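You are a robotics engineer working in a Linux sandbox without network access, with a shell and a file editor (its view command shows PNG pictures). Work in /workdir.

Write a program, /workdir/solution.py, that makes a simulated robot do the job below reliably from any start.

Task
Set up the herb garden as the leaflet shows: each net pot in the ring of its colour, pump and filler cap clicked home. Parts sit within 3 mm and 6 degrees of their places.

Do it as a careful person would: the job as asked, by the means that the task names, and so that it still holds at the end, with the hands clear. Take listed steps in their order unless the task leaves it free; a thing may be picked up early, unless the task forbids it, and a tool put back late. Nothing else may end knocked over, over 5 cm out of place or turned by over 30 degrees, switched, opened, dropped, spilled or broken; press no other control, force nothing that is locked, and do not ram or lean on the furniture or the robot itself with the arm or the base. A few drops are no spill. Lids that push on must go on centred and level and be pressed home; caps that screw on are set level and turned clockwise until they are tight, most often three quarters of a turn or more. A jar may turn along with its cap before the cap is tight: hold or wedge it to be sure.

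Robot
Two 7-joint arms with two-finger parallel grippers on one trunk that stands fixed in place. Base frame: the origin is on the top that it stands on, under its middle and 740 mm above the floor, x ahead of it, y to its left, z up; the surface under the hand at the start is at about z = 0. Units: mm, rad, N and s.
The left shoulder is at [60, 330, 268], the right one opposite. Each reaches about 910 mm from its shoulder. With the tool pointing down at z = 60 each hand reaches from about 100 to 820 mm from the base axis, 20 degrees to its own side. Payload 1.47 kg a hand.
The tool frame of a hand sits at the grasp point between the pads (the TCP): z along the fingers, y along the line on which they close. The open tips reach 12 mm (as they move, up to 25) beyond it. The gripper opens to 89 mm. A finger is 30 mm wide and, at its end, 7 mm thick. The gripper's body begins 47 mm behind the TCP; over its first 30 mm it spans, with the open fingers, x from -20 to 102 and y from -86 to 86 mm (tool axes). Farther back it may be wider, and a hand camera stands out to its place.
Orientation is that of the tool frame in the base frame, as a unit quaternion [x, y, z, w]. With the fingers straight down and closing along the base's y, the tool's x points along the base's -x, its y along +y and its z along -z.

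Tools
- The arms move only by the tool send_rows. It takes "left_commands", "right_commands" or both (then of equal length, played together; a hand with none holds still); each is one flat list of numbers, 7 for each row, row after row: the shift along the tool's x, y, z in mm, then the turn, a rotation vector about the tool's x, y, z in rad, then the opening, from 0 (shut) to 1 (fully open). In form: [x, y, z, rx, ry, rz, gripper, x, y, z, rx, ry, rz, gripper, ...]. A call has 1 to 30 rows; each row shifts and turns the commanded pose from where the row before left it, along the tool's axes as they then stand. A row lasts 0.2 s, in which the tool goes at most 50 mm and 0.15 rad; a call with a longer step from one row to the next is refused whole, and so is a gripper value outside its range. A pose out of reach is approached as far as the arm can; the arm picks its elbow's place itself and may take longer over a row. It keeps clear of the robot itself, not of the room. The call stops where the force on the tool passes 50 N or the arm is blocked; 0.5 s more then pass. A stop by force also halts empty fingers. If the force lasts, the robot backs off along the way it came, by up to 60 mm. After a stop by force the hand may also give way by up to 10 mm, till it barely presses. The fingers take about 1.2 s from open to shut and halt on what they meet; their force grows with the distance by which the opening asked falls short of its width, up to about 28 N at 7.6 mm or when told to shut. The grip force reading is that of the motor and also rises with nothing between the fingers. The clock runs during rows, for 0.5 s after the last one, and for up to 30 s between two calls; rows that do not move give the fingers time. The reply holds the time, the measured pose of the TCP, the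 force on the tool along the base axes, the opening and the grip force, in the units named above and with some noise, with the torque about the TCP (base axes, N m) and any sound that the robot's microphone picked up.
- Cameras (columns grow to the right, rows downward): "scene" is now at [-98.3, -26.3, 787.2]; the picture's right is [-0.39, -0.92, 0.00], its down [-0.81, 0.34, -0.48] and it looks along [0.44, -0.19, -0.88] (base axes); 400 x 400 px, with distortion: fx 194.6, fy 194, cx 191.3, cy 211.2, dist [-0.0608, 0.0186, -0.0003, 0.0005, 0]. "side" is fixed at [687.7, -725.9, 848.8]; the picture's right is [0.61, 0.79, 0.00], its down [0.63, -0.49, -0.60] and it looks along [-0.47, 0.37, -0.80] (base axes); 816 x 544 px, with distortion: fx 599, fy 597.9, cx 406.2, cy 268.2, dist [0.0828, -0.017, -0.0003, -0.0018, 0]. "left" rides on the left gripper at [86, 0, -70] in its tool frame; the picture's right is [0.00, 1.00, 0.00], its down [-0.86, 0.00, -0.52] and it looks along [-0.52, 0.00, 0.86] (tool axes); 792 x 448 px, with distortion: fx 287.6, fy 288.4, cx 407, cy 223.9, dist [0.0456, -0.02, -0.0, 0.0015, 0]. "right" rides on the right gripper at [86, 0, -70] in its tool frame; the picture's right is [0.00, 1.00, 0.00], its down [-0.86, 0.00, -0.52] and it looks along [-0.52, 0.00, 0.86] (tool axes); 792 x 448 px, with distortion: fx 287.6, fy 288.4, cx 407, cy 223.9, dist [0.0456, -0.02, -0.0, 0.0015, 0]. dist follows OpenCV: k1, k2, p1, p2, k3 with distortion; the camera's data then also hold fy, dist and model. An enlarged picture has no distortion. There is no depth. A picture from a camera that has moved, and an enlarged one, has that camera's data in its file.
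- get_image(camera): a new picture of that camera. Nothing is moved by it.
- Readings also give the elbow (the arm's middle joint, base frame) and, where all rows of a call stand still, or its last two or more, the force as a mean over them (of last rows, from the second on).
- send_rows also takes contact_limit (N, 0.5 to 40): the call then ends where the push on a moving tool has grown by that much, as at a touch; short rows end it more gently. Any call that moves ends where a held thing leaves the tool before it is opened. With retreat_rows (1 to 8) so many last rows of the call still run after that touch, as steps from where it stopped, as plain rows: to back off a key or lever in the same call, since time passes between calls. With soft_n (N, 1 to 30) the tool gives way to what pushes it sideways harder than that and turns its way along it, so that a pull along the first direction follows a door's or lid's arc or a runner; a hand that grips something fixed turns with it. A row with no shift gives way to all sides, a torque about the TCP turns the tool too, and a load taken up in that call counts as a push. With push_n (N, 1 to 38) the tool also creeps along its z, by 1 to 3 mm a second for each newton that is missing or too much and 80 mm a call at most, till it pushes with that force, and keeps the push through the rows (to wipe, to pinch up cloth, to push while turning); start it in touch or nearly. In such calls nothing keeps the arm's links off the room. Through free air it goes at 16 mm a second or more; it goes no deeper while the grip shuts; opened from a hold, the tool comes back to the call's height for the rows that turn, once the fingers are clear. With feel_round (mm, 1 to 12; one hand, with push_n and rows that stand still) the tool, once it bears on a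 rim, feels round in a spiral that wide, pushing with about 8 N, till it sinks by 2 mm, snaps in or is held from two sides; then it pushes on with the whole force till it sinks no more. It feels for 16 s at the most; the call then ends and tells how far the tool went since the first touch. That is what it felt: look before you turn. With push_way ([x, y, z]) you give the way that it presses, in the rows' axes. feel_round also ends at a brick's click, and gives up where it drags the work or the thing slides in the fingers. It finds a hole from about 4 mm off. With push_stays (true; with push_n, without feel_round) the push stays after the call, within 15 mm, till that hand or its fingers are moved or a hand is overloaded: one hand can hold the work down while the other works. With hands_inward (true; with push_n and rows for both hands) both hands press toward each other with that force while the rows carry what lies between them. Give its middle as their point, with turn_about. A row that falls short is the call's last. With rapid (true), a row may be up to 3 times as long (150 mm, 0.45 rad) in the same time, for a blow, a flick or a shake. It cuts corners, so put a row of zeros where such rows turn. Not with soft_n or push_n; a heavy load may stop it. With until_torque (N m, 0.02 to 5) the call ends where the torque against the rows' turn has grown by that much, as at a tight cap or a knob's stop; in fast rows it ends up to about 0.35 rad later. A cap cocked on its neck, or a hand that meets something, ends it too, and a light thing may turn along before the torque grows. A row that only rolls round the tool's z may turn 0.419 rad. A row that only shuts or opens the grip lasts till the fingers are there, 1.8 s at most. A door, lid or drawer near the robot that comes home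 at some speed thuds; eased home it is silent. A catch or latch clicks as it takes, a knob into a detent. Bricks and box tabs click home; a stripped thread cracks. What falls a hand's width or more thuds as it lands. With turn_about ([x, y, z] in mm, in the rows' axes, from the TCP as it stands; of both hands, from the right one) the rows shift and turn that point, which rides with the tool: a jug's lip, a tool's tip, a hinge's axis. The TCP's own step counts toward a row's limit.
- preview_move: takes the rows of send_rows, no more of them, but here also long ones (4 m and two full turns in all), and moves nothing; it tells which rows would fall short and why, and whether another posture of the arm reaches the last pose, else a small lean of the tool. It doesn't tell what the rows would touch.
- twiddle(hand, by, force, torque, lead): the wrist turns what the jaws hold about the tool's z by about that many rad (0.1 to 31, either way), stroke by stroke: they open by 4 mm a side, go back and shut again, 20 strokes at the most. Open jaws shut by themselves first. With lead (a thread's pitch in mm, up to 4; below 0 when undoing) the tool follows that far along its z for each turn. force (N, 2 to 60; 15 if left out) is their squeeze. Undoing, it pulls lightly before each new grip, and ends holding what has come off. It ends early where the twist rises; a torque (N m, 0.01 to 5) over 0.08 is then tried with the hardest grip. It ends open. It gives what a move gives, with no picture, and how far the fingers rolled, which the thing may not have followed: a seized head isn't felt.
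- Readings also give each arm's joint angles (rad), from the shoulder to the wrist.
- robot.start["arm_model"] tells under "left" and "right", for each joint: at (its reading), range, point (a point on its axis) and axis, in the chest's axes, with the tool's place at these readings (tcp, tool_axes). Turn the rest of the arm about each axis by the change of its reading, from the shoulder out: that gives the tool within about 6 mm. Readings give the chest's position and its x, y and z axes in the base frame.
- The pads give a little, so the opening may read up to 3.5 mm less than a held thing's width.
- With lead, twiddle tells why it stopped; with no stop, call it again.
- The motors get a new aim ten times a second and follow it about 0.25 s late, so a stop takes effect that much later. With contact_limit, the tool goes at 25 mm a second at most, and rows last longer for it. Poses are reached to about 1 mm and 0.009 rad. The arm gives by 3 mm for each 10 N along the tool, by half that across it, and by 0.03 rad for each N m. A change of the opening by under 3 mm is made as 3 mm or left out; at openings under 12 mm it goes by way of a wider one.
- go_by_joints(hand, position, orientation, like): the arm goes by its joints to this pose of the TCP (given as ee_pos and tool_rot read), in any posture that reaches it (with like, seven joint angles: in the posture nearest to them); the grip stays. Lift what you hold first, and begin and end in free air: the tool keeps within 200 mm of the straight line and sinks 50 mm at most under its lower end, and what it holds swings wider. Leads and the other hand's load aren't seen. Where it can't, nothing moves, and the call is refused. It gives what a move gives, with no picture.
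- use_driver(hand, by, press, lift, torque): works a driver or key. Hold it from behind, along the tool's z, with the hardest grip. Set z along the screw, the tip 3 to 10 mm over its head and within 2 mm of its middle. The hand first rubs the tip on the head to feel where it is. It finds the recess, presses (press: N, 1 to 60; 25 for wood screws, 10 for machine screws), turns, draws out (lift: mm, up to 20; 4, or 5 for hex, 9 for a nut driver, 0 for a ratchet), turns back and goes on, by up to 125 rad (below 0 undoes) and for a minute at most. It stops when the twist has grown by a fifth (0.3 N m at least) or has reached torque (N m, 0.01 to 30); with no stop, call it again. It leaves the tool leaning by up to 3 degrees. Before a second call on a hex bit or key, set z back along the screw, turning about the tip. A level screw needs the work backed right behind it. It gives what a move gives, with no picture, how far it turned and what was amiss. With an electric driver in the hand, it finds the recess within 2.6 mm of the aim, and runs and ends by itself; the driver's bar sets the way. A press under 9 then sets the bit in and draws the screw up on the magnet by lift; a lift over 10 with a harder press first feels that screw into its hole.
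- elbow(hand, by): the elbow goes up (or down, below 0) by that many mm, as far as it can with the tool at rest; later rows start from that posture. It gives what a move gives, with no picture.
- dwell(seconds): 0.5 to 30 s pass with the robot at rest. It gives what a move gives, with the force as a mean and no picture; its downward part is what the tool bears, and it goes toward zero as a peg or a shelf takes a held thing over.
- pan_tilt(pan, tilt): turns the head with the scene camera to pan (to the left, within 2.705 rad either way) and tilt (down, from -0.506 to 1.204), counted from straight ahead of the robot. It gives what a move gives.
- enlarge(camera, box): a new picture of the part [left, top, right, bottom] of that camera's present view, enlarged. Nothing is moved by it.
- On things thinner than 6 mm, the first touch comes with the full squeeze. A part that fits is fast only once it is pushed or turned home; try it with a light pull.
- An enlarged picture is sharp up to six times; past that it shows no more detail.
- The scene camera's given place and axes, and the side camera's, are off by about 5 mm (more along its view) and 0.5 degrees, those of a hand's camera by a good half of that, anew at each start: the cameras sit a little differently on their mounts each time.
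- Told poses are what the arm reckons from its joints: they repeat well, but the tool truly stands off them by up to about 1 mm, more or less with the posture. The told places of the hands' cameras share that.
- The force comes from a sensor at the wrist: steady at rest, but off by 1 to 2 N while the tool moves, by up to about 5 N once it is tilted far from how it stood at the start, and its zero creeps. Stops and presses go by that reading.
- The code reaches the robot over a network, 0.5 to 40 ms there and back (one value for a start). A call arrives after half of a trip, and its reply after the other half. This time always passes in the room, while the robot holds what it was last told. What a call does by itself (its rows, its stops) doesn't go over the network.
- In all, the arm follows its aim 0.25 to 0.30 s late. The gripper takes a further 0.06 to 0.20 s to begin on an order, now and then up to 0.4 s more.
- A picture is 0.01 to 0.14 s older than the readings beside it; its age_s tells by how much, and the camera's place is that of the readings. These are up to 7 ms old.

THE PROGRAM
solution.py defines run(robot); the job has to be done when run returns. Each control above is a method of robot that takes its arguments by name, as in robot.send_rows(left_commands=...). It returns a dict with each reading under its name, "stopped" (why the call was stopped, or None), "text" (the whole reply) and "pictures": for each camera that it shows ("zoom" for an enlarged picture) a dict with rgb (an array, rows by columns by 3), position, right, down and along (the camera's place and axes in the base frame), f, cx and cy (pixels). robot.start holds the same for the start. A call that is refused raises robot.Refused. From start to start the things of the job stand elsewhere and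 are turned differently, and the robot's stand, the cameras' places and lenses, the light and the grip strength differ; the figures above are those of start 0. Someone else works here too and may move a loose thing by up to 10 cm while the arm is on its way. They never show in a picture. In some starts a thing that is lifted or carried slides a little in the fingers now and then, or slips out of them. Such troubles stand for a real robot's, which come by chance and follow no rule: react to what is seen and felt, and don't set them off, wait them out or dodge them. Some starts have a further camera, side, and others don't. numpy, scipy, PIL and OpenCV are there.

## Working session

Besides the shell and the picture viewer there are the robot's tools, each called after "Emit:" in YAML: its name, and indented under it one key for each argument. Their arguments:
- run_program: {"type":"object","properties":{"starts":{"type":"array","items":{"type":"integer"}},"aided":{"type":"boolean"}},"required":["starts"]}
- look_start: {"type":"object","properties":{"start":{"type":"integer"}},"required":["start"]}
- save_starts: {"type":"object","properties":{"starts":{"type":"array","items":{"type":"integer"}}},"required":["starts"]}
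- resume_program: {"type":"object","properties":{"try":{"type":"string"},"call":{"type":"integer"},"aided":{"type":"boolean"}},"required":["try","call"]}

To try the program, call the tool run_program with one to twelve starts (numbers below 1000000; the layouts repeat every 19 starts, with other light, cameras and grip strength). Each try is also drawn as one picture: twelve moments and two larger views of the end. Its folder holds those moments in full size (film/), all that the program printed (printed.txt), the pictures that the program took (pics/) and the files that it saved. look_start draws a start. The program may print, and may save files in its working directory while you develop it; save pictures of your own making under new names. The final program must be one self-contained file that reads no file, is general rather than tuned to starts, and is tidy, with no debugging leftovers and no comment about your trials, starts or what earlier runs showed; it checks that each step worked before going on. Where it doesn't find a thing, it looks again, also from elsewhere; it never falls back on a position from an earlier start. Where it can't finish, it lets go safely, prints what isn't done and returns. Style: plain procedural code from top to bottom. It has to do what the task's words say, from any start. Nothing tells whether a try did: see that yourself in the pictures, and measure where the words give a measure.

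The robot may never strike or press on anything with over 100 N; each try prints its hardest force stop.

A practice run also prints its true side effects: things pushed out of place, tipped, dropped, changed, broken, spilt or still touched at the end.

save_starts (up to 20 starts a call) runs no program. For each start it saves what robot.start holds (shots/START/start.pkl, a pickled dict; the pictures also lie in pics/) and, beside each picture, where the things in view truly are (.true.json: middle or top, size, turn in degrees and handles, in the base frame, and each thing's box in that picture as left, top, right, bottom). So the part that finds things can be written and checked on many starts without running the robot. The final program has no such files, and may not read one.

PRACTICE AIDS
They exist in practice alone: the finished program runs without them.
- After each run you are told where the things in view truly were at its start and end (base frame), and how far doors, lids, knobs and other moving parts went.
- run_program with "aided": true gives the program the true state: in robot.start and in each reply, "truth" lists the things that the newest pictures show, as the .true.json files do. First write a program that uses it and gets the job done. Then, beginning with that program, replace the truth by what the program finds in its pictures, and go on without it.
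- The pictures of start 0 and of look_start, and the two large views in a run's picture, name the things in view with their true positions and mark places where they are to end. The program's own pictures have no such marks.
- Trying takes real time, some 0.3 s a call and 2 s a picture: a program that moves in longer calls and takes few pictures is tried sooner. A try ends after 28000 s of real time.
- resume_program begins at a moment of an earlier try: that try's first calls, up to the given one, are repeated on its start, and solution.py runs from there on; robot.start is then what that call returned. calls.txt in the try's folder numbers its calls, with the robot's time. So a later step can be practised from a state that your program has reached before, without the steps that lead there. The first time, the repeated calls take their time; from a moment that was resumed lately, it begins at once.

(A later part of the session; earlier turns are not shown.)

```bash
cd /workdir; cat src/e_world.py
```

```text
# ---------------------------------------------------------------- what stands where

ROUND = ("float", "pump", "pot", "plug", "dome", "cap")


def scenery(*apart_from):
    """Kind and pose of all that is known to stand on the table."""
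    return state.fixtures + [(part.kind, part.pose) for part in state.parts.values()
                             if part.pose is not None and part.name not in [each.name for each in apart_from]]


def goal_of(part):
    """Where a part is to end. Parts that sit loosely on the deck make up for half of its play in the tank."""
    base = state.parts[part.base]
    goal = base.pose @ part.seat
    if part.kind in ("pot", "plug", "dome") and base.done:
        goal[:2, 3] = (goal + goal_of(base) @ part.seat)[:2, 3] / 2
    return goal


def lose(part):
    """Notes that a part has to be looked for, round the place where it was."""
    if part.pose is not None:
        part.pose, part.last_pose, part.done = None, part.pose, False


def move_assembly(pose):
    """Notes a new pose of the tank; all that is fitted to it goes along."""
    change = pose @ inverse(state.parts["tank"].pose)
    for part in state.parts.values():
        if part.done or part.kind == "tank":
            part.pose = change @ part.pose


def take_view(hand, points=None):
    """Enlarges the part of the hand camera's picture that holds the points, or else all that is above the fingers."""
    lens = state.robot.start["pictures"][hand]
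    size, centre = np.array(lens["rgb"].shape[1::-1]), np.array([lens["cx"], lens["cy"]])
    if points is None:
        spot, half = centre * [1, 0], 0.31 * size
    else:
        local = apply(inverse(tool_pose(hand) @ state.camera_on_tool[hand] @ state.mount[hand]), points)
        pixels = np.clip(centre + lens["f"] * local[:, :2] / np.maximum(local[:, 2:], 10), 0, size)
        spot = (pixels.min(0) + pixels.max(0)) / 2
        half = size / 2 * np.clip(1.1 * (np.ptp(pixels, axis=0) / size).max(), 0.3, 1)
    spot = np.clip(spot, half, size - half)
    box = [int(x) for x in (*(spot - half), *(spot + half))]
    return make_view(hand, state.robot.enlarge(camera=hand, box=box)["pictures"]["zoom"])


def showing(views, kind, pose):
    least = 0.3 if len(views) > 1 else 0.12
    return [view for view in views if in_sight(view, apply(pose, SHAPES[kind]["points"][::3])).mean() > least]


def merit(part, pose, views, blockers):
    """How well the views bear out a pose: 0 if they do not."""
    support = edge_support(part.kind, pose, views, blockers)
    share = colour_share(part.kind, part.colour, pose, views, blockers) if part.colour else 1
    return support + share if support > 0.42 and share > 0.25 and 1.5 * support + share > 1.23 else 0


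def measure(part, guess, views, shift, turn, rough=1):
    """Fits a part near a guess; gives the merit and the pose."""
    views = showing(views, part.kind, guess)
    if not views:
        return 0, guess
    blockers = in_the_way(part.kind, guess, views, scenery(part))
    turn = np.multiply(turn, (1, 1, part.kind not in ROUND))
    pose = fit(part.kind, guess, views, doubt(shift, turn, turn_axes=guess), blockers, rough)
    return merit(part, pose, views, blockers), pose


def ground_levels(spot):
    """The heights of the level surfaces on which a thing may rest at a spot."""
    for name, floor in (("deck", 5), ("tank", FLOOR_Z)):
        pose = state.parts[name].pose
        if pose is not None and (np.abs(apply(inverse(pose), spot)[:2]) < (56, 126)).all():
            return [pose[2, 3] + floor]
    return [0, 8]


def settled(part, pose):
    """The pose made exactly vertical and set down on the ground, where it nearly is so."""
    if np.sin(lean(pose)) < 0.06:
        pose = nudged(part.kind, pose, np.r_[0, 0, 0, turn_between(pose[:3, 2], np.sign(pose[2, 2]) * UP)])
    foot = apply(pose, SHAPES[part.kind]["corners"])[:, 2].min()
    gap = min((level - foot for level in ground_levels(pose[:3, 3])), key=abs)
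    return shifted(pose, gap * UP) if part.kind in ROUND and abs(gap) < 5 else pose


def has_room(part, spot):
    """Whether a dome could have its middle at a spot: above the ground and round nothing but a pot or a plug."""
    points = obstacles([(kind, pose) for kind, pose in scenery(part) if kind not in ("pot", "plug")])
    return spot[2] > min(ground_levels(spot)) + 8 and np.linalg.norm(points - spot, axis=1).min() > 12


def end_over_end(kind, pose):
    return pose @ frame(2 * SHAPES[kind]["middle"], about_y(np.pi))


def either_way_up(part, pose):
    """The pose and, for a dome that may have fallen, the opposite one, in which it looks much the same."""
    return [pose] + [end_over_end(part.kind, pose)] * (part.kind == "dome" and part.last_pose is not None)


def guesses_by_colour(part, views, area, grounds):
    kind, lost = part.kind, part.last_pose is not None
    open_to = ("tank", "dome") if kind == "pump" else ("tank", "deck", "dome") if kind in ROUND else ()
    known = [each for each in scenery(part) if each[0] not in open_to]
    leanings = RESTS[kind] + (0.4, 0.8, 1.15, 1.95, 2.35, 2.75) * (lost and kind in ROUND)
    scored = [each for ground in grounds
              for each in colour_guesses(kind, part.colour or "white", views, ground, leanings, area, known)]
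    off = (6, (0.1, 0.1, 0.06)) if kind not in ROUND else (4, (0.15, 0.15, 0)) if lost else (3, (0.12, 0.05, 0))
    return [(pose, *off) for _, pose in sorted(scored, key=lambda each: -each[0])[:8 * len(grounds)]]


def guesses_by_outline(part, views, area, grounds):
    kind, lost, free, guesses = part.kind, part.last_pose is not None, area.copy(), []
    for other, pose in scenery(part):
        if other not in ("tank", "deck", "rack") + ("pot", "plug") * lost:
            paint(free, [plan_cells(apply(pose, solid)) for solid in SHAPES[other]["solids"]], 0)
    for ground, (rise, level, turns, most, turn) in product(grounds, OUTLINES[kind][:None if lost else 1]):
        guesses += [(pose, 3, turn) for pose in outline_guesses(
            kind, views, frame((ground + rise) * UP), ground + rise + level, np.radians(turns), free, most)]
    return guesses


def fallen_domes(part, views, guesses):
    """Merits and poses of a dome that may lean in any way at the places of the guesses.

    Which way up it is shows only when it is held to the height of the ground.
    """
    spots, found = [], []
    for spot in (middle("dome", guess) for guess, _, _ in guesses):
        if has_room(part, spot) and all(np.linalg.norm(spot - other) > 15 for other in spots):
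            spots.append(spot)
    for spot in spots:
        poses = [frame(spot, about_z(turn) @ about_y(leaning)) @ frame(-SHAPES["dome"]["middle"])
                 for leaning, count in ((0, 1), (0.5, 6), (1, 11), (1.5, 13))
                 for turn in np.arange(count) * 2 * np.pi / count]
        score, best = max((measure(part, pose, views, 4, 0.17, rough=2) for pose in poses), key=lambda each: each[0])
        for pose in either_way_up(part, best) if score else ():
            pose = settled(part, measure(part, pose, views, 2, 0.05, rough=2)[1])
            found.append(measure(part, pose, views, (2, 2, 0.2), 0.01))
    return [(score, pose) for score, pose in found if has_room(part, middle("dome", pose))]


def guesses_for(part, views, area):
    """Rough poses of a part, each with the shift and the turns by which it may be off.

    A part that has been lost may have fallen onto other things and may lean in any way.
    """
    lost, guesses = part.last_pose is not None, []
    grounds = (4, 30, LEDGE_Z + 5, 85) if lost else (4,)
    if part.colour or part.kind == "post" and lost:
        guesses += guesses_by_colour(part, views, area, grounds)
    if not part.colour:
        guesses += guesses_by_outline(part, views, area, grounds)
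    return guesses


def search(part, views, area, least=0):
    """Looks for a part in the views, within an area of the plan, and notes where it is."""
    guesses = guesses_for(part, views, area)
    guesses += [(goal_of(each), 3, 0.05) for each in state.parts.values() if each.kind == part.kind and each.base
                and (each.base == "tank" or state.parts[each.base].done) and not each.done]
    if part.kind == "dome" and part.last_pose is not None:
        found = fallen_domes(part, views, guesses)
    else:
        found = [measure(part, guess, views, shift, turn, rough=2) for guess, shift, turn in guesses]
    taken = [middle(kind, pose) for kind, pose in scenery(part) if kind == part.kind]
    found = [(score, pose) for score, pose in found
             if score > least and all(np.linalg.norm(middle(part.kind, pose) - spot) > 22 for spot in taken)]
    part.pose = settled(part, max(found, key=lambda each: each[0])[1]) if found else None
    return bool(found)


def find_tank(views):
    """The tank's pose, or None. Each view is judged by itself, as the cameras may not yet be calibrated."""
    found = [(0.55, None)]
    for guess in outline_guesses("tank", views, frame(), RIM_Z, np.radians(range(-180, 180, 4)), state.table, 2):
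        for pose in (guess, guess @ frame(axes=about_z(np.pi))):
            seeing = showing(views, "tank", pose)
            pose = fit("tank", pose, seeing, doubt((3, 3, 0), (0, 0, 0.03)), rough=2)
            supports = [edge_support("tank", fit("tank", pose, [view], doubt((3, 3, 4), (0, 0, 0.01))), [view])
                        for view in seeing]
            found.append((sum(supports) / (len(supports) + 0.2), pose))
    return max(found, key=lambda each: each[0])[1]


def ring_colours(views):
    """The colour of each of the deck's rings."""
    shares = np.zeros((4, 4))
    for view in views:
        for row, y in enumerate(RING_Y):
            points = apply(state.parts["deck"].pose, circle(23, 5, RING_X, y))
            columns, rows = project(view, points[in_sight(view, points)]).astype(int).T
            shares[row] += [colour_mask(view, colour)[rows, columns].sum() if len(rows) else 0
                            for colour in POT_COLOURS]
    return [POT_COLOURS[k] for k in linear_sum_assignment(shares, maximize=True)[1]]


# ---------------------------------------------------------------- keeping clear of things

def obstacles(things):
    """Points on the surfaces of the boards and the things."""
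    cells = np.argwhere(state.boards[::3, ::3]) * 3
    boards = np.column_stack([PLAN_X[cells[:, 0]], PLAN_Y[cells[:, 1]], np.full(len(cells), 8.0)])
    return np.vstack([boards] + [apply(pose, SHAPES[kind]["skin"]) for kind, pose in things])


def hand_boxes(width, widest=None):
    return finger_boxes(width, widest) + [np.add(box, (-5, 5) * 3) for box in BODY_BOXES + CAMERA_BOXES]


def clearance(pose, boxes, points):
    """The least distance, up to 30 mm, from boxes that ride on the tool to the points and to the table."""
    low, high = np.reshape(boxes, (-1, 3, 2)).transpose(2, 0, 1)
    gap = min(30, (apply(pose, (low + high) / 2)[:, 2] - (high - low) / 2 @ np.abs(pose[2, :3])).min())
    local = apply(inverse(pose), points)
    local = local[((local > low.min(0) - 30) & (local < high.max(0) + 30)).all(1)]
    for box_low, box_high in zip(low, high):
        outside = np.maximum(np.maximum(box_low - local, local - box_high), 0)
        gap = np.sqrt((outside * outside).sum(1).min(initial=max(gap, 0) ** 2))
    return gap


def routes(hand, start, goal):
    """Stations on ways up, across and down, ever higher, also by way of upright poses or back the way it came."""
    for back in ([], state.way_back[hand]):
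        start = back[-1] if back else start
        for z in np.arange(min(start[2, 3], goal[2, 3]), 426, 25):
            up, over = (at_height(pose, max(z, pose[2, 3])) for pose in (start, goal))
            yield [*back, up, over]
            yield [*back, up, upright(hand, up), upright(hand, over), over]
            yield [*back, upright(hand, up), upright(hand, over)]


def travel(hand, goal):
    """Goes to a goal by the lowest route on which the hand and what it holds clear everything."""
    start, held = state.aim[hand], state.held if state.held and state.held.hand == hand else None
    boxes = hand_boxes(*sorted([jaw_width(hand), FULL_WIDTH * state.opening[hand]]))
    points = obstacles([(kind, pose) for kind, pose in (scenery(held.part) if held else scenery())
                        if kind not in ("column", "pole")])
    if held:
        for solid in SHAPES[held.part.kind]["solids"]:
            corners = apply(held.pose, solid)
            boxes.append(np.column_stack([corners.min(0), corners.max(0)]).ravel())
    first, last = (min(20, clearance(pose, boxes, points) - 3) for pose in (start, goal))
    for stations in routes(hand, start, goal):
        legs = [(a, b, need) for a, b, need in zip([start, *stations], [*stations, goal],
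                                                   [first, *[20] * (len(stations) - 1), last])
                if not np.allclose(a, b, atol=0.01)]
        if (all(clearance(pose, boxes, points) >= need for a, b, need in legs[::-1] for pose in [a, *arc(hand, a, b)])
                and in_reach(hand, *stations, goal)):
            if np.linalg.norm(goal[:2, 3] - start[:2, 3]) > 100:
                state.way_back[hand] = stations[::-1]
            return follow(hand, [pose for a, b, _ in legs for pose in [*arc(hand, a, b), b]][:-1] or [goal])
    raise Trouble(f"the {hand} hand has no free way")


def park(hand):
    goal = pointing_down((230, 600 * SIDE[hand], 380), np.pi)
    if np.linalg.norm(state.aim[hand][:3, 3] - goal[:3, 3]) > 10:
        travel(hand, goal)


def untwist(hand):
    """Gives an arm its plain posture back once it has wound itself up about the upper arm."""
    if abs(state.reading[hand + "_joint angles"][2]) > 1.2:
        park(hand)
        _, azimuth, _, roll, *_ = polar(hand, tool_pose(hand))
        like = np.multiply(state.reading[hand + "_joint angles"], (0, 1, 0, 1, 0, 1, 0))
        like[0], like[6] = -SIDE[hand] * azimuth, SIDE[hand] * roll
        with suppress(state.robot.Refused):
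            state.reading = state.robot.go_by_joints(hand=hand, position=state.reading[hand + "_ee_pos"],
                                                     orientation=state.reading[hand + "_tool_rot"], like=like.tolist())
            state.aim[hand] = tool_pose(hand)


def make_room(hand):
    """Sends the other hand out of the way."""
    park(OTHER[hand])


# ---------------------------------------------------------------- looking round

SURVEY = ((280, 560, 380, 0), (280, 330, 380, 0), (260, 60, 380, 0),
          (410, 60, 380, 0.3), (410, 330, 380, 0.3), (410, 560, 380, 0.3))
SECOND_SURVEY = ((400, 670, 330, 0.15), (400, 450, 330, 0.15), (400, 190, 330, 0.15),
                 (230, 150, 300, -0.15), (320, 400, 300, -0.15), (200, 620, 300, -0.15))


def survey(stations):
    """Views of the whole table."""
    views = []
    for hand in HANDS:
        make_room(hand)
        for x, y, z, pitch in stations:
            try:
                travel(hand, pointing_down((x, SIDE[hand] * y, z), np.pi, pitch))
                views.append(take_view(hand))
            except Trouble:
                continue
    return views


def viewpoint(hand, spot, roll, distance):
    """The tool pose from which the camera sees a spot just above the fingers."""
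    pose = pointing_down((0, 0, 0), np.arctan2(*(spot[:2] - SHOULDER[hand])[::-1]) + np.pi + roll)
    return shifted(pose, spot - apply(pose @ state.camera_on_tool[hand], distance * unit(np.array([0, -0.2, 1]))))


def views_round(hand, spot, stations):
    """Views of a spot from above, each with a roll of the wrist and a distance."""
    views = []
    for roll, distance in stations:
        try:
            travel(hand, viewpoint(hand, spot, roll, distance))
            views.append(take_view(hand))
        except Trouble:
            continue
    return views


def nearest_hands(spot):
    return HANDS if spot[1] > 0 else HANDS[::-1]


def look_at(part):
    """Brings a hand's camera over a part; gives the hand."""
    spot = middle(part.kind, part.pose)
    for hand in nearest_hands(spot):
        make_room(hand)
        for roll in (0, 1, -1):
            try:
                travel(hand, viewpoint(hand, spot, roll, 230))
                return hand
            except Trouble:
                continue
    raise Trouble(f"no hand can look at the {part.name}")


def look_round(spot, distance):
    hand = nearest_hands(spot)[0]
    make_room(hand)
    return views_round(hand, spot, [(roll, distance) for roll in (-1.0, 0.0, 1.0)])


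def area_round(spot, radius):
    return state.table * (np.hypot(PLAN_X[:, None] - spot[0], PLAN_Y - spot[1]) < radius)


def search_and_confirm(part, views, area):
    """Looks for a part in the views and then, from near by, at each place where it seems to be."""
    for _ in range(3):
        if not search(part, views, area):
            break
        spot = middle(part.kind, part.pose)
        if search(part, look_round(spot, 260) or views, area_round(spot, 50), least=1.3 if part.colour else 1.55):
            return True
        area = area * (1 - area_round(spot, 30))
    return False


def find_again(part):
    """Looks for a part round the place where it was, then over the whole table."""
    views, area = [], state.table
    for stations in (None, SURVEY, SECOND_SURVEY):
        if stations:
            views, area = views + survey(stations), state.table
        elif part.last_pose is not None:
            spot = middle(part.kind, part.last_pose) * [1, 1, 0] + 30 * UP
            views, area = look_round(spot, 400), area_round(spot, 220)
        if part.kind != "tank":
            if views and search_and_confirm(part, views, area):
                return
        elif (pose := find_tank(views)) is not None:
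            part.pose = part.last_pose
            return move_assembly(pose)
    raise Hopeless(f"the {part.name} is not to be seen")


def get_bearings():
    """Finds the tank, calibrates the cameras on it and then finds everything else."""
    tank = state.parts["tank"]
    views = survey(SURVEY)
    tank.pose = find_tank(views)
    if tank.pose is None:
        views += survey(SECOND_SURVEY)
        tank.pose = find_tank(views)
    if tank.pose is None:
        raise Hopeless("the tank is not to be seen")
    state.white = {hand: white_point(views, tank.pose) for hand in HANDS}
    search(state.parts["post"], views, state.table)
    leaflet = tank.pose @ frame((208, 0, 0))
    state.fixtures.append(("leaflet", fit("leaflet", leaflet, views, doubt((6, 6, 0), (0, 0, 0.01)), rough=2)))
    for hand in HANDS[::-1]:
        make_room(hand)
        stations = [(roll, distance) for k, roll in enumerate((-2.3, -0.8, 0.8, 2.3))
                    for distance in (410, 190)[::(-1) ** k]]
        own = views_round(hand, apply(tank.pose, RIM_Z * UP), stations)
        own += showing([view for view in views if view["hand"] == hand], "tank", tank.pose)
        tank.pose = calibrate(hand, tank.pose, own)
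        state.white[hand] = white_point(own, tank.pose)
    map_table(views, tank.pose)
    for stations in (None, SECOND_SURVEY):
        missing = [part for part in state.parts.values() if part.pose is None or part.name == "post" and not stations]
        views += survey(stations) if missing and stations else []
        for part in missing:
            search(part, views, state.table)
    if state.parts["post"].pose is not None:
        state.fixtures.append(("rack", state.parts["post"].pose))
    if state.parts["deck"].pose is None:
        raise Hopeless("the deck is not to be seen")
    state.rings = ring_colours(views)
```

```bash
cd /workdir; cat src/f_plan.py
```

```text
# ---------------------------------------------------------------- choosing how to hold a part

# Where the fingertips lie on each kind of part, and how wide it is there.
HOLDS = {"float": [((0, 0, 50), 6), ((0, 0, 10), 24)], "pump": [((0, 0, 12), 32), ((0, 0, 17), 32)],
         "pot": [((0, 0, 36), 42), ((0, 0, 31), 42)], "plug": [((0, 0, 44.5), 28.4), ((0, 0, 34), 28.4)],
         "dome": [((0, 0, 14), 50)], "cap": [((0, 0, 7.5), 24.8), ((0, 0, 11), 24.8)],
         "post": [((0, 0, 142), 16), ((0, 0, 115), 16), ((0, 0, 85), 16)],
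         "deck": [((-44, 0, 11.5), 11.2)], "lamp": [((-16, 0, -13), 24.6), ((-16, 0, -8), 24.6), ((-6, 0, -9), 24.6)]}
# Further holds for parts that stand on their heads.
FOOT_HOLDS = {"pot": [((0, 0, 14), 30.2)], "cap": [((0, 0, 9), 24.8)]}
BACK_OFF = 70.0
JAW_GAPS = (8.0, 4.0)
LEAST_ROOM = 1.2
# A part may be let go this far above its place, should the fingertips come down first.
LEEWAY = 2.5 * UP


def grips(kind, pitches):
    """Ways to hold a part: the tool's pose on it and its width. With a positive pitch the camera is uppermost."""
    found, holds = [], HOLDS[kind] + FOOT_HOLDS.get(kind, []) * (max(pitches) > 2)
    sides = {"deck": (np.pi / 2, -np.pi / 2), "lamp": (np.pi, 0)}.get(kind, (0,))
    for pitch, (rank, (point, width)), side in product(pitches, enumerate(holds), sides):
        if kind == "deck":
            point = point + 15 * abs(pitch) * UP
        if kind == "post" and pitch > 0.6:
            point = np.add(point, (15 * abs(np.cos(pitch)) - 5.5, 0, 0))
        pose = backed_off(pointing_down(point, side, pitch), tip_reach(width))
        if clearance(shifted(pose, 500 * UP), hand_boxes(width + 2 * JAW_GAPS[1]), SHAPES[kind]["skin"] + 500 * UP) > 2:
            found.append(SimpleNamespace(pose=pose, width=width, cost=4 * abs(pitch - pitches[0]) + 2 * rank))
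    return found


def end_grips(kind):
    """Ways to hold a round part by its two ends."""
    length = np.ptp(SHAPES[kind]["corners"][:, 2])
    across = backed_off(pointing_down((-5, 0, length / 2), 0, np.pi / 2), tip_reach(length))
    return [SimpleNamespace(width=length, cost=0, pose=across @ frame(axes=about_z(roll)))
            for roll in (np.pi / 2, -np.pi / 2)]


def spun(kind, pose):
    """All the poses in which a part looks the same."""
    if kind in ROUND:
        pose = frame(pose[:3, 3], about_z(np.arctan2(pose[1, 2], pose[0, 2])) @ about_y(lean(pose)))
    count = 24 if kind in ROUND else 4 if kind == "post" else 1
    ends = [pose, end_over_end(kind, pose)] if kind == "post" else [pose]
    return [end @ frame(axes=about_z(2 * np.pi * k / count)) for end in ends for k in range(count)]


def backed_off(pose, by=BACK_OFF):
    return pose @ frame(-by * UP)


def strain(hand, pose):
    """How awkward a tool pose is for the arm; infinite if it is not worth asking about."""
    radius, _, _, roll, _, inward = polar(hand, pose)
    wrist = apply(pose, -250 * UP)
    wrist_radius = np.linalg.norm(wrist[:2] - SHOULDER[hand])
    intrusion = max(0, 260 - np.linalg.norm(pose[:2, 3] - SHOULDER[OTHER[hand]]))
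    if (abs(roll) > 2.8 or pose[2, 2] > -0.15 or not 162 < wrist_radius < 700 or np.hypot(*wrist[:2]) < 90
            or intrusion and pose[0, 3] < 170
            or any(np.allclose(pose, failed, atol=(0.2, 0.2, 0.2, 15)) for failed in state.failed[hand])):
        return np.inf
    cramped = max(0, 230 - min(radius, wrist_radius)) / 50
    return ((0.3 + cramped) * roll ** 2 + max(0, 220 - wrist_radius, wrist_radius - 600) / 15
            + 5 * max(0, -inward - 0.3) + intrusion / 25)


def jaw_gap(pose, width, points):
    """How wide the jaws can stand off a part on the way in or out, and the clearance that this leaves."""
    def room(gap):
        boxes, least = hand_boxes(width - 2, width + 2 * gap), 30
        for by in (0, 12, 35, BACK_OFF):
            least = min(least, clearance(backed_off(pose, by), boxes, points)) if least > 0 else 0
        return least
    narrow = room(JAW_GAPS[1])
    return (JAW_GAPS[0] if narrow and room(JAW_GAPS[0]) >= min(narrow, 4) - 0.1 else JAW_GAPS[1]), narrow


def rated(hand, poses, width, points):
    """Those of the tool poses that keep clear of the points, each with its cost, the cheapest first."""
    result = []
    for pose in poses:
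        cost = strain(hand, pose)
        if cost < np.inf:
            gap, room = jaw_gap(pose, width, points[np.linalg.norm(points - pose[:3, 3], axis=1) < 380])
            if room > LEAST_ROOM:
                result.append((cost + 12 / room + 2 * (gap < JAW_GAPS[0]), pose))
    return sorted(result, key=lambda each: each[0])


def first_in_reach(hand, choices, spare=1):
    """The first of a few rated poses that the hand can reach, with some way to spare, and lift from; or None."""
    for _, pose in choices[:4]:
        make_room(hand)
        steps, inward = np.linspace(0, BACK_OFF, 6), np.r_[spare * unit(SHOULDER[hand] - pose[:2, 3]), 0]
        way_in, way_up = [backed_off(pose, by) for by in steps[::-1]], [shifted(pose, inward + by * UP) for by in steps]
        if in_reach(hand, *way_in, *way_up, skip=1):
            return pose
    return None


def best_pose(hand, poses, width, points):
    return first_in_reach(hand, rated(hand, poses, width, points))


def free_spots(hand, part, points):
    """Spots of bare table with room round them, the more so beside tall things; the handiest come first."""
    size = SHAPES[part.kind]["radius"]
    bare = cv2.erode(state.bare * state.table, disc(2 * size + 10))[::15, ::15]
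    to_edge = CELL * cv2.distanceTransform(np.pad(state.table, 1), cv2.DIST_L2, 3)[1:-1:15, 1:-1:15][bare > 0]
    spots = np.array([plan_point(15 * index, 0) for index in np.argwhere(bare)]).reshape(-1, 3)
    radii = np.linalg.norm(spots[:, :2] - SHOULDER[hand], axis=1)
    tall = points[points[:, 2] > 10][::4]
    room = np.array([(np.linalg.norm(tall[:, :2] - spot[:2], axis=1) - 0.4 * tall[:, 2]).min() for spot in spots])
    cost = (np.linalg.norm(spots - part.pose[:3, 3], axis=1) + np.abs(radii - 400)
            - 3 * np.minimum(room - size, 60) - 3 * np.minimum(to_edge, 120))
    usable = (radii > 290) & (radii < 600) & (spots[:, 0] > 120) & (room > size + 12)
    return spots[usable][np.argsort(cost[usable])]


def ways_to(hand, kind, pose, grip, points):
    """The rated tool poses in which a grip meets a part at a pose."""
    return rated(hand, [each @ grip.pose for each in spun(kind, pose)], grip.width, points)


def stopover(hand, part, grip, leaning, points):
    """A pose on a free spot in which the grip can leave the part; if lying, so that it can be stood up from there."""
    for spot in free_spots(hand, part, points)[:60]:
        towards = np.arctan2(*(SHOULDER[hand] - spot[:2])[::-1])
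        for turn in (0, 0.8, -0.8, 1.6, -1.6) if leaning else (np.pi,):
            rest = resting(part.kind, spot, leaning, towards + turn)
            poses = [shifted(each @ grip.pose, LEEWAY) for each in spun(part.kind, rest)[::1 if leaning else 2]]
            choices = rated(hand, [pose for pose in poses if strain(hand, pose) < 2.5], grip.width, points)[:1]
            if choices and leaning:
                onward = (way for each in grips(part.kind, (1.1, 0.8))
                          for way in ways_to(hand, part.kind, rest, each, points))
                choices = choices if any(cost < 10 for cost, _ in onward) else []
            pose = first_in_reach(hand, choices)
            if pose is not None:
                return shifted(pose, -LEEWAY) @ inverse(grip.pose)
    return None


def stages(part):
    """What to try for a part, in turn: how it is to lean at a stopover (None: straight to its seat), and grips."""
    kind, slight = part.kind, (0, 0.25, -0.25, 0.45, -0.45)
    if kind == "post":
        return [(None, grips(kind, slight + (0.95, 1.1, 1.25))), (1.57, grips(kind, (1.57, 1.3, 1.85)))]
    if kind not in ROUND:
        return [(None, grips(kind, slight)), (0, grips(kind, slight))]
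    points, lying = obstacles(scenery(part)), RESTS[kind][1]
    roomy = any(ways_to(hand, kind, goal_of(part), grip, points) for grip in grips(kind, (0,)) for hand in HANDS)
    return [(None, grips(kind, (0,) if roomy else slight)),
            (0, grips(kind, (0, -0.3, 0.3, -0.5, -0.65) if lean(part.pose) < 0.6 else (0.8, 0.95, 1.1, 1.25))),
            (0, grips(kind, (0.5, 0.65, 1.35))),
            (lying, grips(kind, (2.4, -2.4, 2, -2, 2.65, -2.65) if lean(part.pose) > 2 else (1.4, -1.4, 1.7, -1.7, 2, -2))),
            (lying, end_grips(kind))]


def plan_move(part, to_try, ignoring=()):
    """Chooses hand, grip and tool pose for taking a part to its seat or to a stopover; None if there is no way."""
    points = obstacles(scenery(part, *ignoring))
    for leaning, some_grips in to_try:
        options = []
        for grip, hand in product(some_grips, HANDS):
            picks = ways_to(hand, part.kind, part.pose, grip, points)
            places = ways_to(hand, part.kind, goal_of(part), grip, points) if picks and leaning is None else [(0, None)]
            if picks and places:
                cost = picks[0][0] + places[0][0] + grip.cost + 1.5 * (state.aim[hand][2, 3] > 370)
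                options.append((cost, hand, grip, picks, places))
        for spare, (_, hand, grip, picks, places) in product((12, 4), sorted(options, key=lambda option: option[0])):
            plan = SimpleNamespace(part=part, hand=hand, grip=grip, pick=first_in_reach(hand, picks, spare), rest=None)
            if plan.pick is not None and leaning is not None:
                plan.rest = stopover(hand, part, grip, leaning, points)
                if plan.rest is not None:
                    return plan
            elif plan.pick is not None and first_in_reach(hand, places, spare) is not None:
                return plan
    return None


def plan_for(part):
    """The next move towards fitting a part: if it is hemmed in, that of a neighbour out of the way."""
    plan = plan_move(part, stages(part))
    if plan:
        return plan
    loose = [other for other in state.parts.values()
             if other is not part and other.kind in ROUND and other.pose is not None and not other.done]
    wish = plan_move(part, stages(part), ignoring=loose)
    for other in loose if wish else ():
        if jaw_gap(wish.pick, wish.grip.width, obstacles([(other.kind, other.pose)]))[1] <= LEAST_ROOM:
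            plan = plan_move(other, stages(other)[1:])
            if plan:
                return plan
    state.failed = {hand: [] for hand in HANDS}
    lose(part)
    raise Trouble(f"no hand can get at the {part.name}")
```

```bash
cd /workdir; cat src/g_hand.py
```

```text
# ---------------------------------------------------------------- handling the parts

# For each kind of part: how far above its seat it is free of everything, how near to its seat it is surely past the
# rim, and the push (N) that takes it home.
ENTRY = {"float": (14, 10, 5), "pump": (10, 7, 36), "deck": (22, 6, 8), "pot": (34, 24, 5), "plug": (42, 29, 5),
         "dome": (22, 7, 5), "cap": (5.3, 3.7, 36), "post": (44.5, 31, 15), "lamp": (24, 17, 12)}
# Parts that fit so closely that they are lined up once more, at this height above their seats.
SNUG = {"deck": 14, "post": 47.5}
# The offsets from the measured seat at which a part is tried, one after the other.
AIMS = ((0, 0), (0, 0), (0.8, 0), (-0.8, 0), (0, 0.8), (0, -0.8), (0, 0), (0, 0))
CLICKING = ("pump", "cap")
DELICATE = ("pot", "plug", "dome")
# A squeezed plug looks narrower to the hand's camera, and a squeezed pot bulges.
SIZE_IN_GRIP = {"plug": 0.973, "pot": 1.005}


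def corners_of(part, pose):
    return apply(pose, SHAPES[part.kind]["corners"])


def round_about(spot, radius):
    return spot + block(-radius, radius, -radius, radius, 0, 0)


def holding(hand):
    return jaw_width(hand) > FULL_WIDTH * state.opening[hand] + 1.2


def check_closely(hand, part):
    """Measures a part from where the hand is now; tells whether it is about where it was."""
    view = take_view(hand, corners_of(part, part.pose))
    turn = {"deck": (0.005, 0.005, 0.015), "post": (0.01, 0.01, 0.04), "lamp": 0.03}.get(part.kind, (0.07, 0.03, 0))
    score, pose = max((measure(part, guess, [view], (2.5, 2.5, 1), turn, rough=2)
                       for guess in either_way_up(part, part.pose)), key=lambda each: each[0])
    if score:
        part.pose = pose
    return score > 0


def take(hand, part, grip, pick):
    """Takes a close look at a part, grips it and lifts it."""
    make_room(hand)
    state.failed[hand].append(pick)
    points, part.pose = obstacles(scenery(part)), pick @ inverse(grip.pose)
    opened = grip.width + 2 * jaw_gap(pick, grip.width, points)[0]
    state.opening[hand] = opened / FULL_WIDTH
    travel(hand, backed_off(pick))
    if not check_closely(hand, part):
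        lose(part)
        raise Trouble(f"the {part.name} is not where it was")
    planned, pick = pick, part.pose @ grip.pose
    if angle_between(pick, planned) > 0.5 or not jaw_gap(pick, grip.width, points)[1]:
        raise Trouble(f"the {part.name} cannot be gripped as planned")
    follow(hand, line(state.aim[hand], backed_off(pick, 40)))
    play(hand, line(state.aim[hand], pick), contact_limit=5)
    if np.linalg.norm(tool_pose(hand)[:3, 3] - pick[:3, 3]) > 3.5:
        follow(hand, line(state.aim[hand], backed_off(pick)))
        raise Trouble(f"the fingers met something on the way to the {part.name}")
    set_jaws(hand, grip.width - (4 if part.kind in DELICATE else 10))
    if not holding(hand) or not grip.width - 4.5 < jaw_width(hand) < grip.width + 2:
        set_jaws(hand, max(opened, jaw_width(hand) + 6))
        follow(hand, line(state.aim[hand], backed_off(pick)))
        raise Trouble(f"the fingers did not close on the {part.name}")
    state.failed[hand].pop()
    in_hand = inverse(tool_pose(hand)) @ part.pose
    state.held = SimpleNamespace(hand=hand, part=part, pose=in_hand, width=grip.width, origin=part.pose)
    follow(hand, line(state.aim[hand], shifted(state.aim[hand], 50 * UP), 15))


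def measure_held(view):
    """Measures how the held part sits between the fingers, in which it may have slid."""
    held, tool, kind, eye = state.held, view["tool"], state.held.part.kind, camera(view)[:3, 3]

    def nearer(pose, ratio):
        return shifted(pose, (middle(kind, pose) - eye) * (ratio - 1))

    ratio, found = SIZE_IN_GRIP.get(kind, 1), []
    for scale in (0.5, 1, 3, 6):
        spread = doubt((2 * scale, 0.7, 2 * scale), (0.02, 0.03 * scale, 0.01), tool, tool)
        pose = fit(kind, nearer(tool @ held.pose, 1 / ratio), [view], spread, rough=2)
        found.append((edge_support(kind, pose, [view]) - 0.01 * scale, nearer(pose, ratio)))
    support, pose = max(found, key=lambda each: each[0])
    if support < 0.42 or not holding(held.hand):
        raise Trouble(f"the {held.part.name} is not to be seen between the fingers")
    held.part.pose, held.pose = pose, inverse(tool) @ pose


def lower(hand, pose, force=4, step=40.0):
    """Lowers the tool until it bears on something with a force; gives how far above the pose that is."""
    play(hand, line(state.aim[hand], shifted(pose, -(0.4 * force + 3) * UP), step), contact_limit=force)
    return tool_pose(hand)[2, 3] - pose[2, 3]


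def push_down(hand, pose, **options):
    """Pushes straight down for a while; gives how far above the pose that leaves the tool."""
    play(hand, [state.aim[hand]] * 5, push_way=list(-state.aim[hand][2, :3]), **options)
    state.aim[hand] = tool_pose(hand)
    return tool_pose(hand)[2, 3] - pose[2, 3]


def work_in(hand, part, pose):
    """Lowers the held part and, unless it stays on the rim of its seat, presses it home; tells whether it is in."""
    _, rim, force = ENTRY[part.kind]
    clicking, state.snapped = part.kind in CLICKING, False
    short = lower(hand, pose)
    if short > rim and not state.snapped:
        short = push_down(hand, pose, push_n=8, feel_round=3) if clicking else push_down(hand, pose, push_n=5)
    if short > rim and not state.snapped:
        return False
    for push in (0.4 * force, 0.7 * force, force) if clicking else (force,):
        if not state.snapped and (clicking or short > 2):
            short = lower(hand, at_height(state.aim[hand], pose[2, 3]), push, max(1.5, short / 15))
    return True


def let_go(hand):
    """Opens the jaws and backs off along the fingers."""
    held, pose = state.held, tool_pose(hand)
    held.part.pose, state.held = pose @ held.pose, None
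    set_jaws(hand, held.width + 2 * jaw_gap(pose, held.width, obstacles(scenery(held.part)))[0])
    follow(hand, line(state.aim[hand], backed_off(state.aim[hand]), 20))


def set_down(hand, part, rest):
    """Puts the held part down on the table."""
    state.failed[hand].append(rest @ inverse(state.held.pose))
    travel(hand, shifted(state.failed[hand][-1], 30 * UP))
    state.failed[hand].pop()
    measure_held(take_view(hand, corners_of(part, tool_pose(hand) @ state.held.pose)))
    pose = rest @ inverse(state.held.pose)
    follow(hand, line(state.aim[hand], shifted(pose, 8 * UP)))
    if lower(hand, pose) > 2:
        lower(hand, pose)
    let_go(hand)
    part.pose = settled(part, part.pose)


def measure_base(part, view):
    """Measures afresh the tank and, where this part is fitted to another one, that too."""
    tank, base = state.parts["tank"], state.parts[part.base]
    level = frame(tank.pose[:3, 3], about_z(heading(tank.pose)))
    for scale in (1, 4):
        score, pose = measure(tank, level, [view], (1.5 * scale, 1.5 * scale, 1), (0.001, 0.001, 0.008 * scale), 2)
        if score:
            move_assembly(pose)
            break
    else:
        lose(tank)
        raise Trouble("the tank is not where it was")
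    if base is not tank:
        turn = (0.01, 0.01, 0.02) if base.kind == "post" else (0.0005, 0.0005, 0.004)
        score, pose = measure(base, goal_of(base), [view], (0.8, 0.8, 0.2), turn, rough=2)
        if not score:
            base.done = False
            raise Trouble(f"the {base.name} is not where it was")
        base.pose = pose


def line_up(hand, part):
    """Measures the held part and the tank's socket once more just above the rim, where their errors are alike."""
    held, tank, tool = state.held, state.parts["tank"], tool_pose(hand)
    points = round_about(apply(tank.pose, (SOCKET_X, 0, RIM_Z)), 20)
    view = take_view(hand, points if part.kind == "post" else np.vstack([points, corners_of(part, tool @ held.pose)]))
    pose = fit(part.kind, tool @ held.pose, [view], doubt((1, 0.7, 0.3), (0.005, 0.01, 0.01), tool, tool), rough=2)
    below = fit("tank", tank.pose, [view], doubt((1.5, 1.5, 0.3), (0.001, 0.001, 0.004)), [(part.kind, pose)], rough=2)
    if min(edge_support(part.kind, pose, [view]), edge_support("tank", below, [view], [(part.kind, pose)])) > 0.42:
        held.pose = inverse(tool) @ pose
        move_assembly(below)


def insert(hand, part):
    """Carries the held part over its seat, measures both, and puts it in."""
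    held, free, nearly_in = state.held, ENTRY[part.kind][0], shifted(goal_of(part), LEEWAY)
    pose = best_pose(hand, [each @ inverse(held.pose) for each in spun(part.kind, nearly_in)], held.width,
                     obstacles(scenery(part)))
    if pose is None:
        raise Trouble(f"the {part.name} cannot be put in from this grip")
    seat = inverse(nearly_in) @ pose @ held.pose
    aside = {"deck": 70 * goal_of(part)[:3, 0] + 25 * UP, "lamp": -75 * pose[:3, 0]}.get(part.kind, 0)
    travel(hand, shifted(pose, (free + 22) * UP + aside))
    for offset in AIMS:
        view = take_view(hand, np.vstack([corners_of(part, tool_pose(hand) @ held.pose),
                                          round_about(goal_of(part)[:3, 3] + free * UP, 60)]))
        measure_held(view)
        measure_base(part, view)
        pose = goal_of(part) @ seat @ inverse(held.pose)
        follow(hand, line(state.aim[hand], shifted(pose, (free + 22) * UP)))
        follow(hand, line(state.aim[hand], shifted(pose, (free + 5) * UP)))
        if part.kind in SNUG:
            play(hand, line(state.aim[hand], shifted(pose, SNUG[part.kind] * UP)), contact_limit=4)
            line_up(hand, part)
        pose = shifted(goal_of(part) @ seat @ inverse(held.pose), (*offset, 0))
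        follow(hand, [at_height(pose, state.aim[hand][2, 3])])
        if work_in(hand, part, pose):
            let_go(hand)
            part.clicked = state.snapped
            return
        follow(hand, line(state.aim[hand], shifted(pose, (free + 22) * UP), 10))
        follow(hand, line(state.aim[hand], shifted(pose, (free + 22) * UP + aside)))
    free_the_hand()
    lose(part)
    raise Trouble(f"the {part.name} does not go in")


def press_home(hand, part):
    """Presses on the top of a part with the shut fingers."""
    top = SHAPES[part.kind]["corners"][:, 2].max() + tip_reach(0)
    poses = [each @ pointing_down(top * UP, 0) for each in spun(part.kind, part.pose)]
    pose = best_pose(hand, poses, 0, obstacles(scenery(part)))
    if pose is None:
        raise Trouble(f"the {hand} hand cannot press on the {part.name}")
    travel(hand, backed_off(pose, 50))
    set_jaws(hand, 0)
    follow(hand, line(state.aim[hand], backed_off(pose, 8)))
    lower(hand, pose)
    lower(hand, pose, 40, 1.5)
    follow(hand, line(state.aim[hand], backed_off(pose)))


def in_its_seat(part, slack=0):
    goal = goal_of(part)
    off = middle(part.kind, part.pose) - middle(part.kind, goal)
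    turn = min(angle_between(pose, goal) for pose in spun(part.kind, part.pose))
    askew = lean(inverse(goal) @ part.pose) if part.kind in ROUND else turn
    play_room = 2.3 if part.kind == "dome" and not part.done else 3.6
    return np.linalg.norm(off[:2]) < play_room and abs(off[2]) < 3 + slack and askew < 0.1


def seated(hand, part):
    """Looks whether a part is in its seat; one that clicks and has not yet done so is pressed home."""
    view = take_view(hand, np.vstack([corners_of(part, part.pose), round_about(goal_of(part)[:3, 3], 80)]))
    measure_base(part, view)
    home = measure(part, goal_of(part), [view], (1.5, 1.5, 0.4), 0.02, rough=2)
    astray = measure(part, part.pose, [view], 3, 0.06, rough=2)
    sunk = corners_of(part, goal_of(part))[:, 2].min() - corners_of(part, astray[1])[:, 2].min()
    score, part.pose = astray if astray[0] > home[0] + 0.06 and sunk < 2 else home
    if not score:
        lose(part)
        raise Trouble(f"the {part.name} is not in its seat")
    part.pose = min(spun(part.kind, part.pose), key=lambda pose: angle_between(pose, goal_of(part)))
    if part.kind in CLICKING and not part.clicked and in_its_seat(part, slack=2):
        press_home(hand, part)
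        part.clicked = True
        return seated(hand, part)
    return in_its_seat(part)


def free_the_hand():
    """After a trouble: puts the held part down again, or else notes where it has slipped out."""
    held, hand = state.held, state.held.hand
    try:
        if holding(hand):
            grip, rest = SimpleNamespace(pose=inverse(held.pose), width=held.width), None
            if held.part.kind == "post":
                rest = stopover(hand, held.part, grip, 0, obstacles(scenery(held.part)))
            return set_down(hand, held.part, held.origin if rest is None else rest)
    except Trouble as trouble:
        print(trouble)
    if state.held:
        state.held = None
        if holding(hand):
            lower(hand, shifted(state.aim[hand], -300 * UP))
            set_jaws(hand, held.width + 12)
        held.part.pose = tool_pose(hand) @ held.pose
        play(hand, line(state.aim[hand], backed_off(state.aim[hand]), 20))
    lose(held.part)


def install(part):
    """Brings a part to its seat, by way of stopovers if it cannot be gripped as it lies, and checks it there."""
    tank, base = state.parts["tank"], state.parts[part.base]
    for _ in range(12):
        try:
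            if state.held:
                free_the_hand()
            for hand in HANDS:
                untwist(hand)
            if tank.pose is None:
                find_again(tank)
            if base is not tank and not base.done:
                install(base)
            if part.pose is None:
                find_again(part)
            if part.done or in_its_seat(part, slack=2 * (part.kind in CLICKING)):
                hand = look_at(part)
            else:
                plan = plan_for(part)
                hand = plan.hand
                take(hand, plan.part, plan.grip, plan.pick)
                if plan.rest is not None:
                    set_down(hand, plan.part, plan.rest)
                    continue
                insert(hand, part)
            part.done = seated(hand, part)
            if part.done:
                return
        except Trouble as trouble:
            print(trouble)
    raise Hopeless(f"the {part.name} could not be fitted")


# ---------------------------------------------------------------- the job

def list_parts():
    """The parts, in the order in which they are looked for."""
    names = [("tank", "tank", None), ("deck", "deck", None), ("post", "post", None)]
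    names += [(f"{colour} pot", "pot", colour) for colour in POT_COLOURS] + [("float", "float", "red")]
    names += [(f"plug {k}", "plug", "brown") for k in range(1, 5)]
    names += [("cap", "cap", "blue"), ("pump", "pump", "black and blue"), ("lamp", "lamp", "white and green")]
    names += [(f"dome {k}", "dome", None) for k in range(1, 5)]
    return {name: SimpleNamespace(name=name, kind=kind, colour=colour, pose=None, last_pose=None, base=None,
                                  done=False, clicked=False) for name, kind, colour in names}


def list_steps():
    """The parts in the order of the leaflet, each with its seat on the part that takes it.

    Those that are easily knocked come up again, for a second look, before they are covered.
    """
    pots = [(f"{colour} pot", "deck", (RING_X, y, -29)) for colour, y in zip(state.rings, RING_Y)]
    plugs = [(f"plug {k}", "deck", (RING_X, y, -26.2)) for k, y in enumerate(RING_Y, 1)]
    domes = [(f"dome {k}", "deck", (RING_X, y, 5)) for k, y in enumerate(RING_Y, 1)]
    steps = [("float", "tank", CUP_AT), ("pump", "tank", PEG_AT), ("float", "tank", CUP_AT),
             ("deck", "tank", (0, 0, LEDGE_Z)), *pots, *plugs, *domes,
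             ("cap", "deck", np.subtract(FILLER_AT, 5.3 * UP)), ("post", "tank", (SOCKET_X, 0, SOCKET_Z)), *domes,
             ("lamp", "post", (0, 0, 184))]
    for name, base, position in steps:
        state.parts[name].base, state.parts[name].seat = base, frame(position)
    return [state.parts[name] for name, _, _ in steps]


def begin(robot):
    state.robot, state.reading, state.held, state.snapped = robot, robot.start, None, False
    state.aim = {hand: tool_pose(hand) for hand in HANDS}
    state.opening = {hand: 1.0 for hand in HANDS}
    state.failed = {hand: [] for hand in HANDS}
    state.way_back = {hand: [] for hand in HANDS}
    state.mount = {hand: np.eye(4) for hand in HANDS}
    state.camera_on_tool = {hand: inverse(tool_pose(hand)) @ camera_pose(robot.start["pictures"][hand])
                            for hand in HANDS}
    state.parts = list_parts()
    state.fixtures = [("pole", frame())] + [("column", frame((*SHOULDER[hand], 0))) for hand in HANDS]
    state.table = np.ones((len(PLAN_X), len(PLAN_Y)), np.uint8)
    state.boards = 0 * state.table
    for hand in HANDS:
        unwind = about_z(-0.3 * SIDE[hand] * state.reading[hand + "_joint angles"][-1])
        x, y, _ = state.aim[hand][:3, 3]
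        follow(hand, line(state.aim[hand], frame((x, y, 380), unwind @ state.aim[hand][:3, :3])))


def run(robot):
    begin(robot)
    try:
        get_bearings()
        for part in list_steps():
            install(part)
    except (Trouble, Hopeless) as trouble:
        print(trouble)
    for hand in HANDS:
        try:
            if state.held:
                free_the_hand()
            park(hand)
        except Trouble as trouble:
            print(trouble)
    undone = [part.name for part in state.parts.values() if not part.done and part.kind != "tank"]
    print("Not done: " + ", ".join(undone) if undone else "The herb garden is set up.")
```

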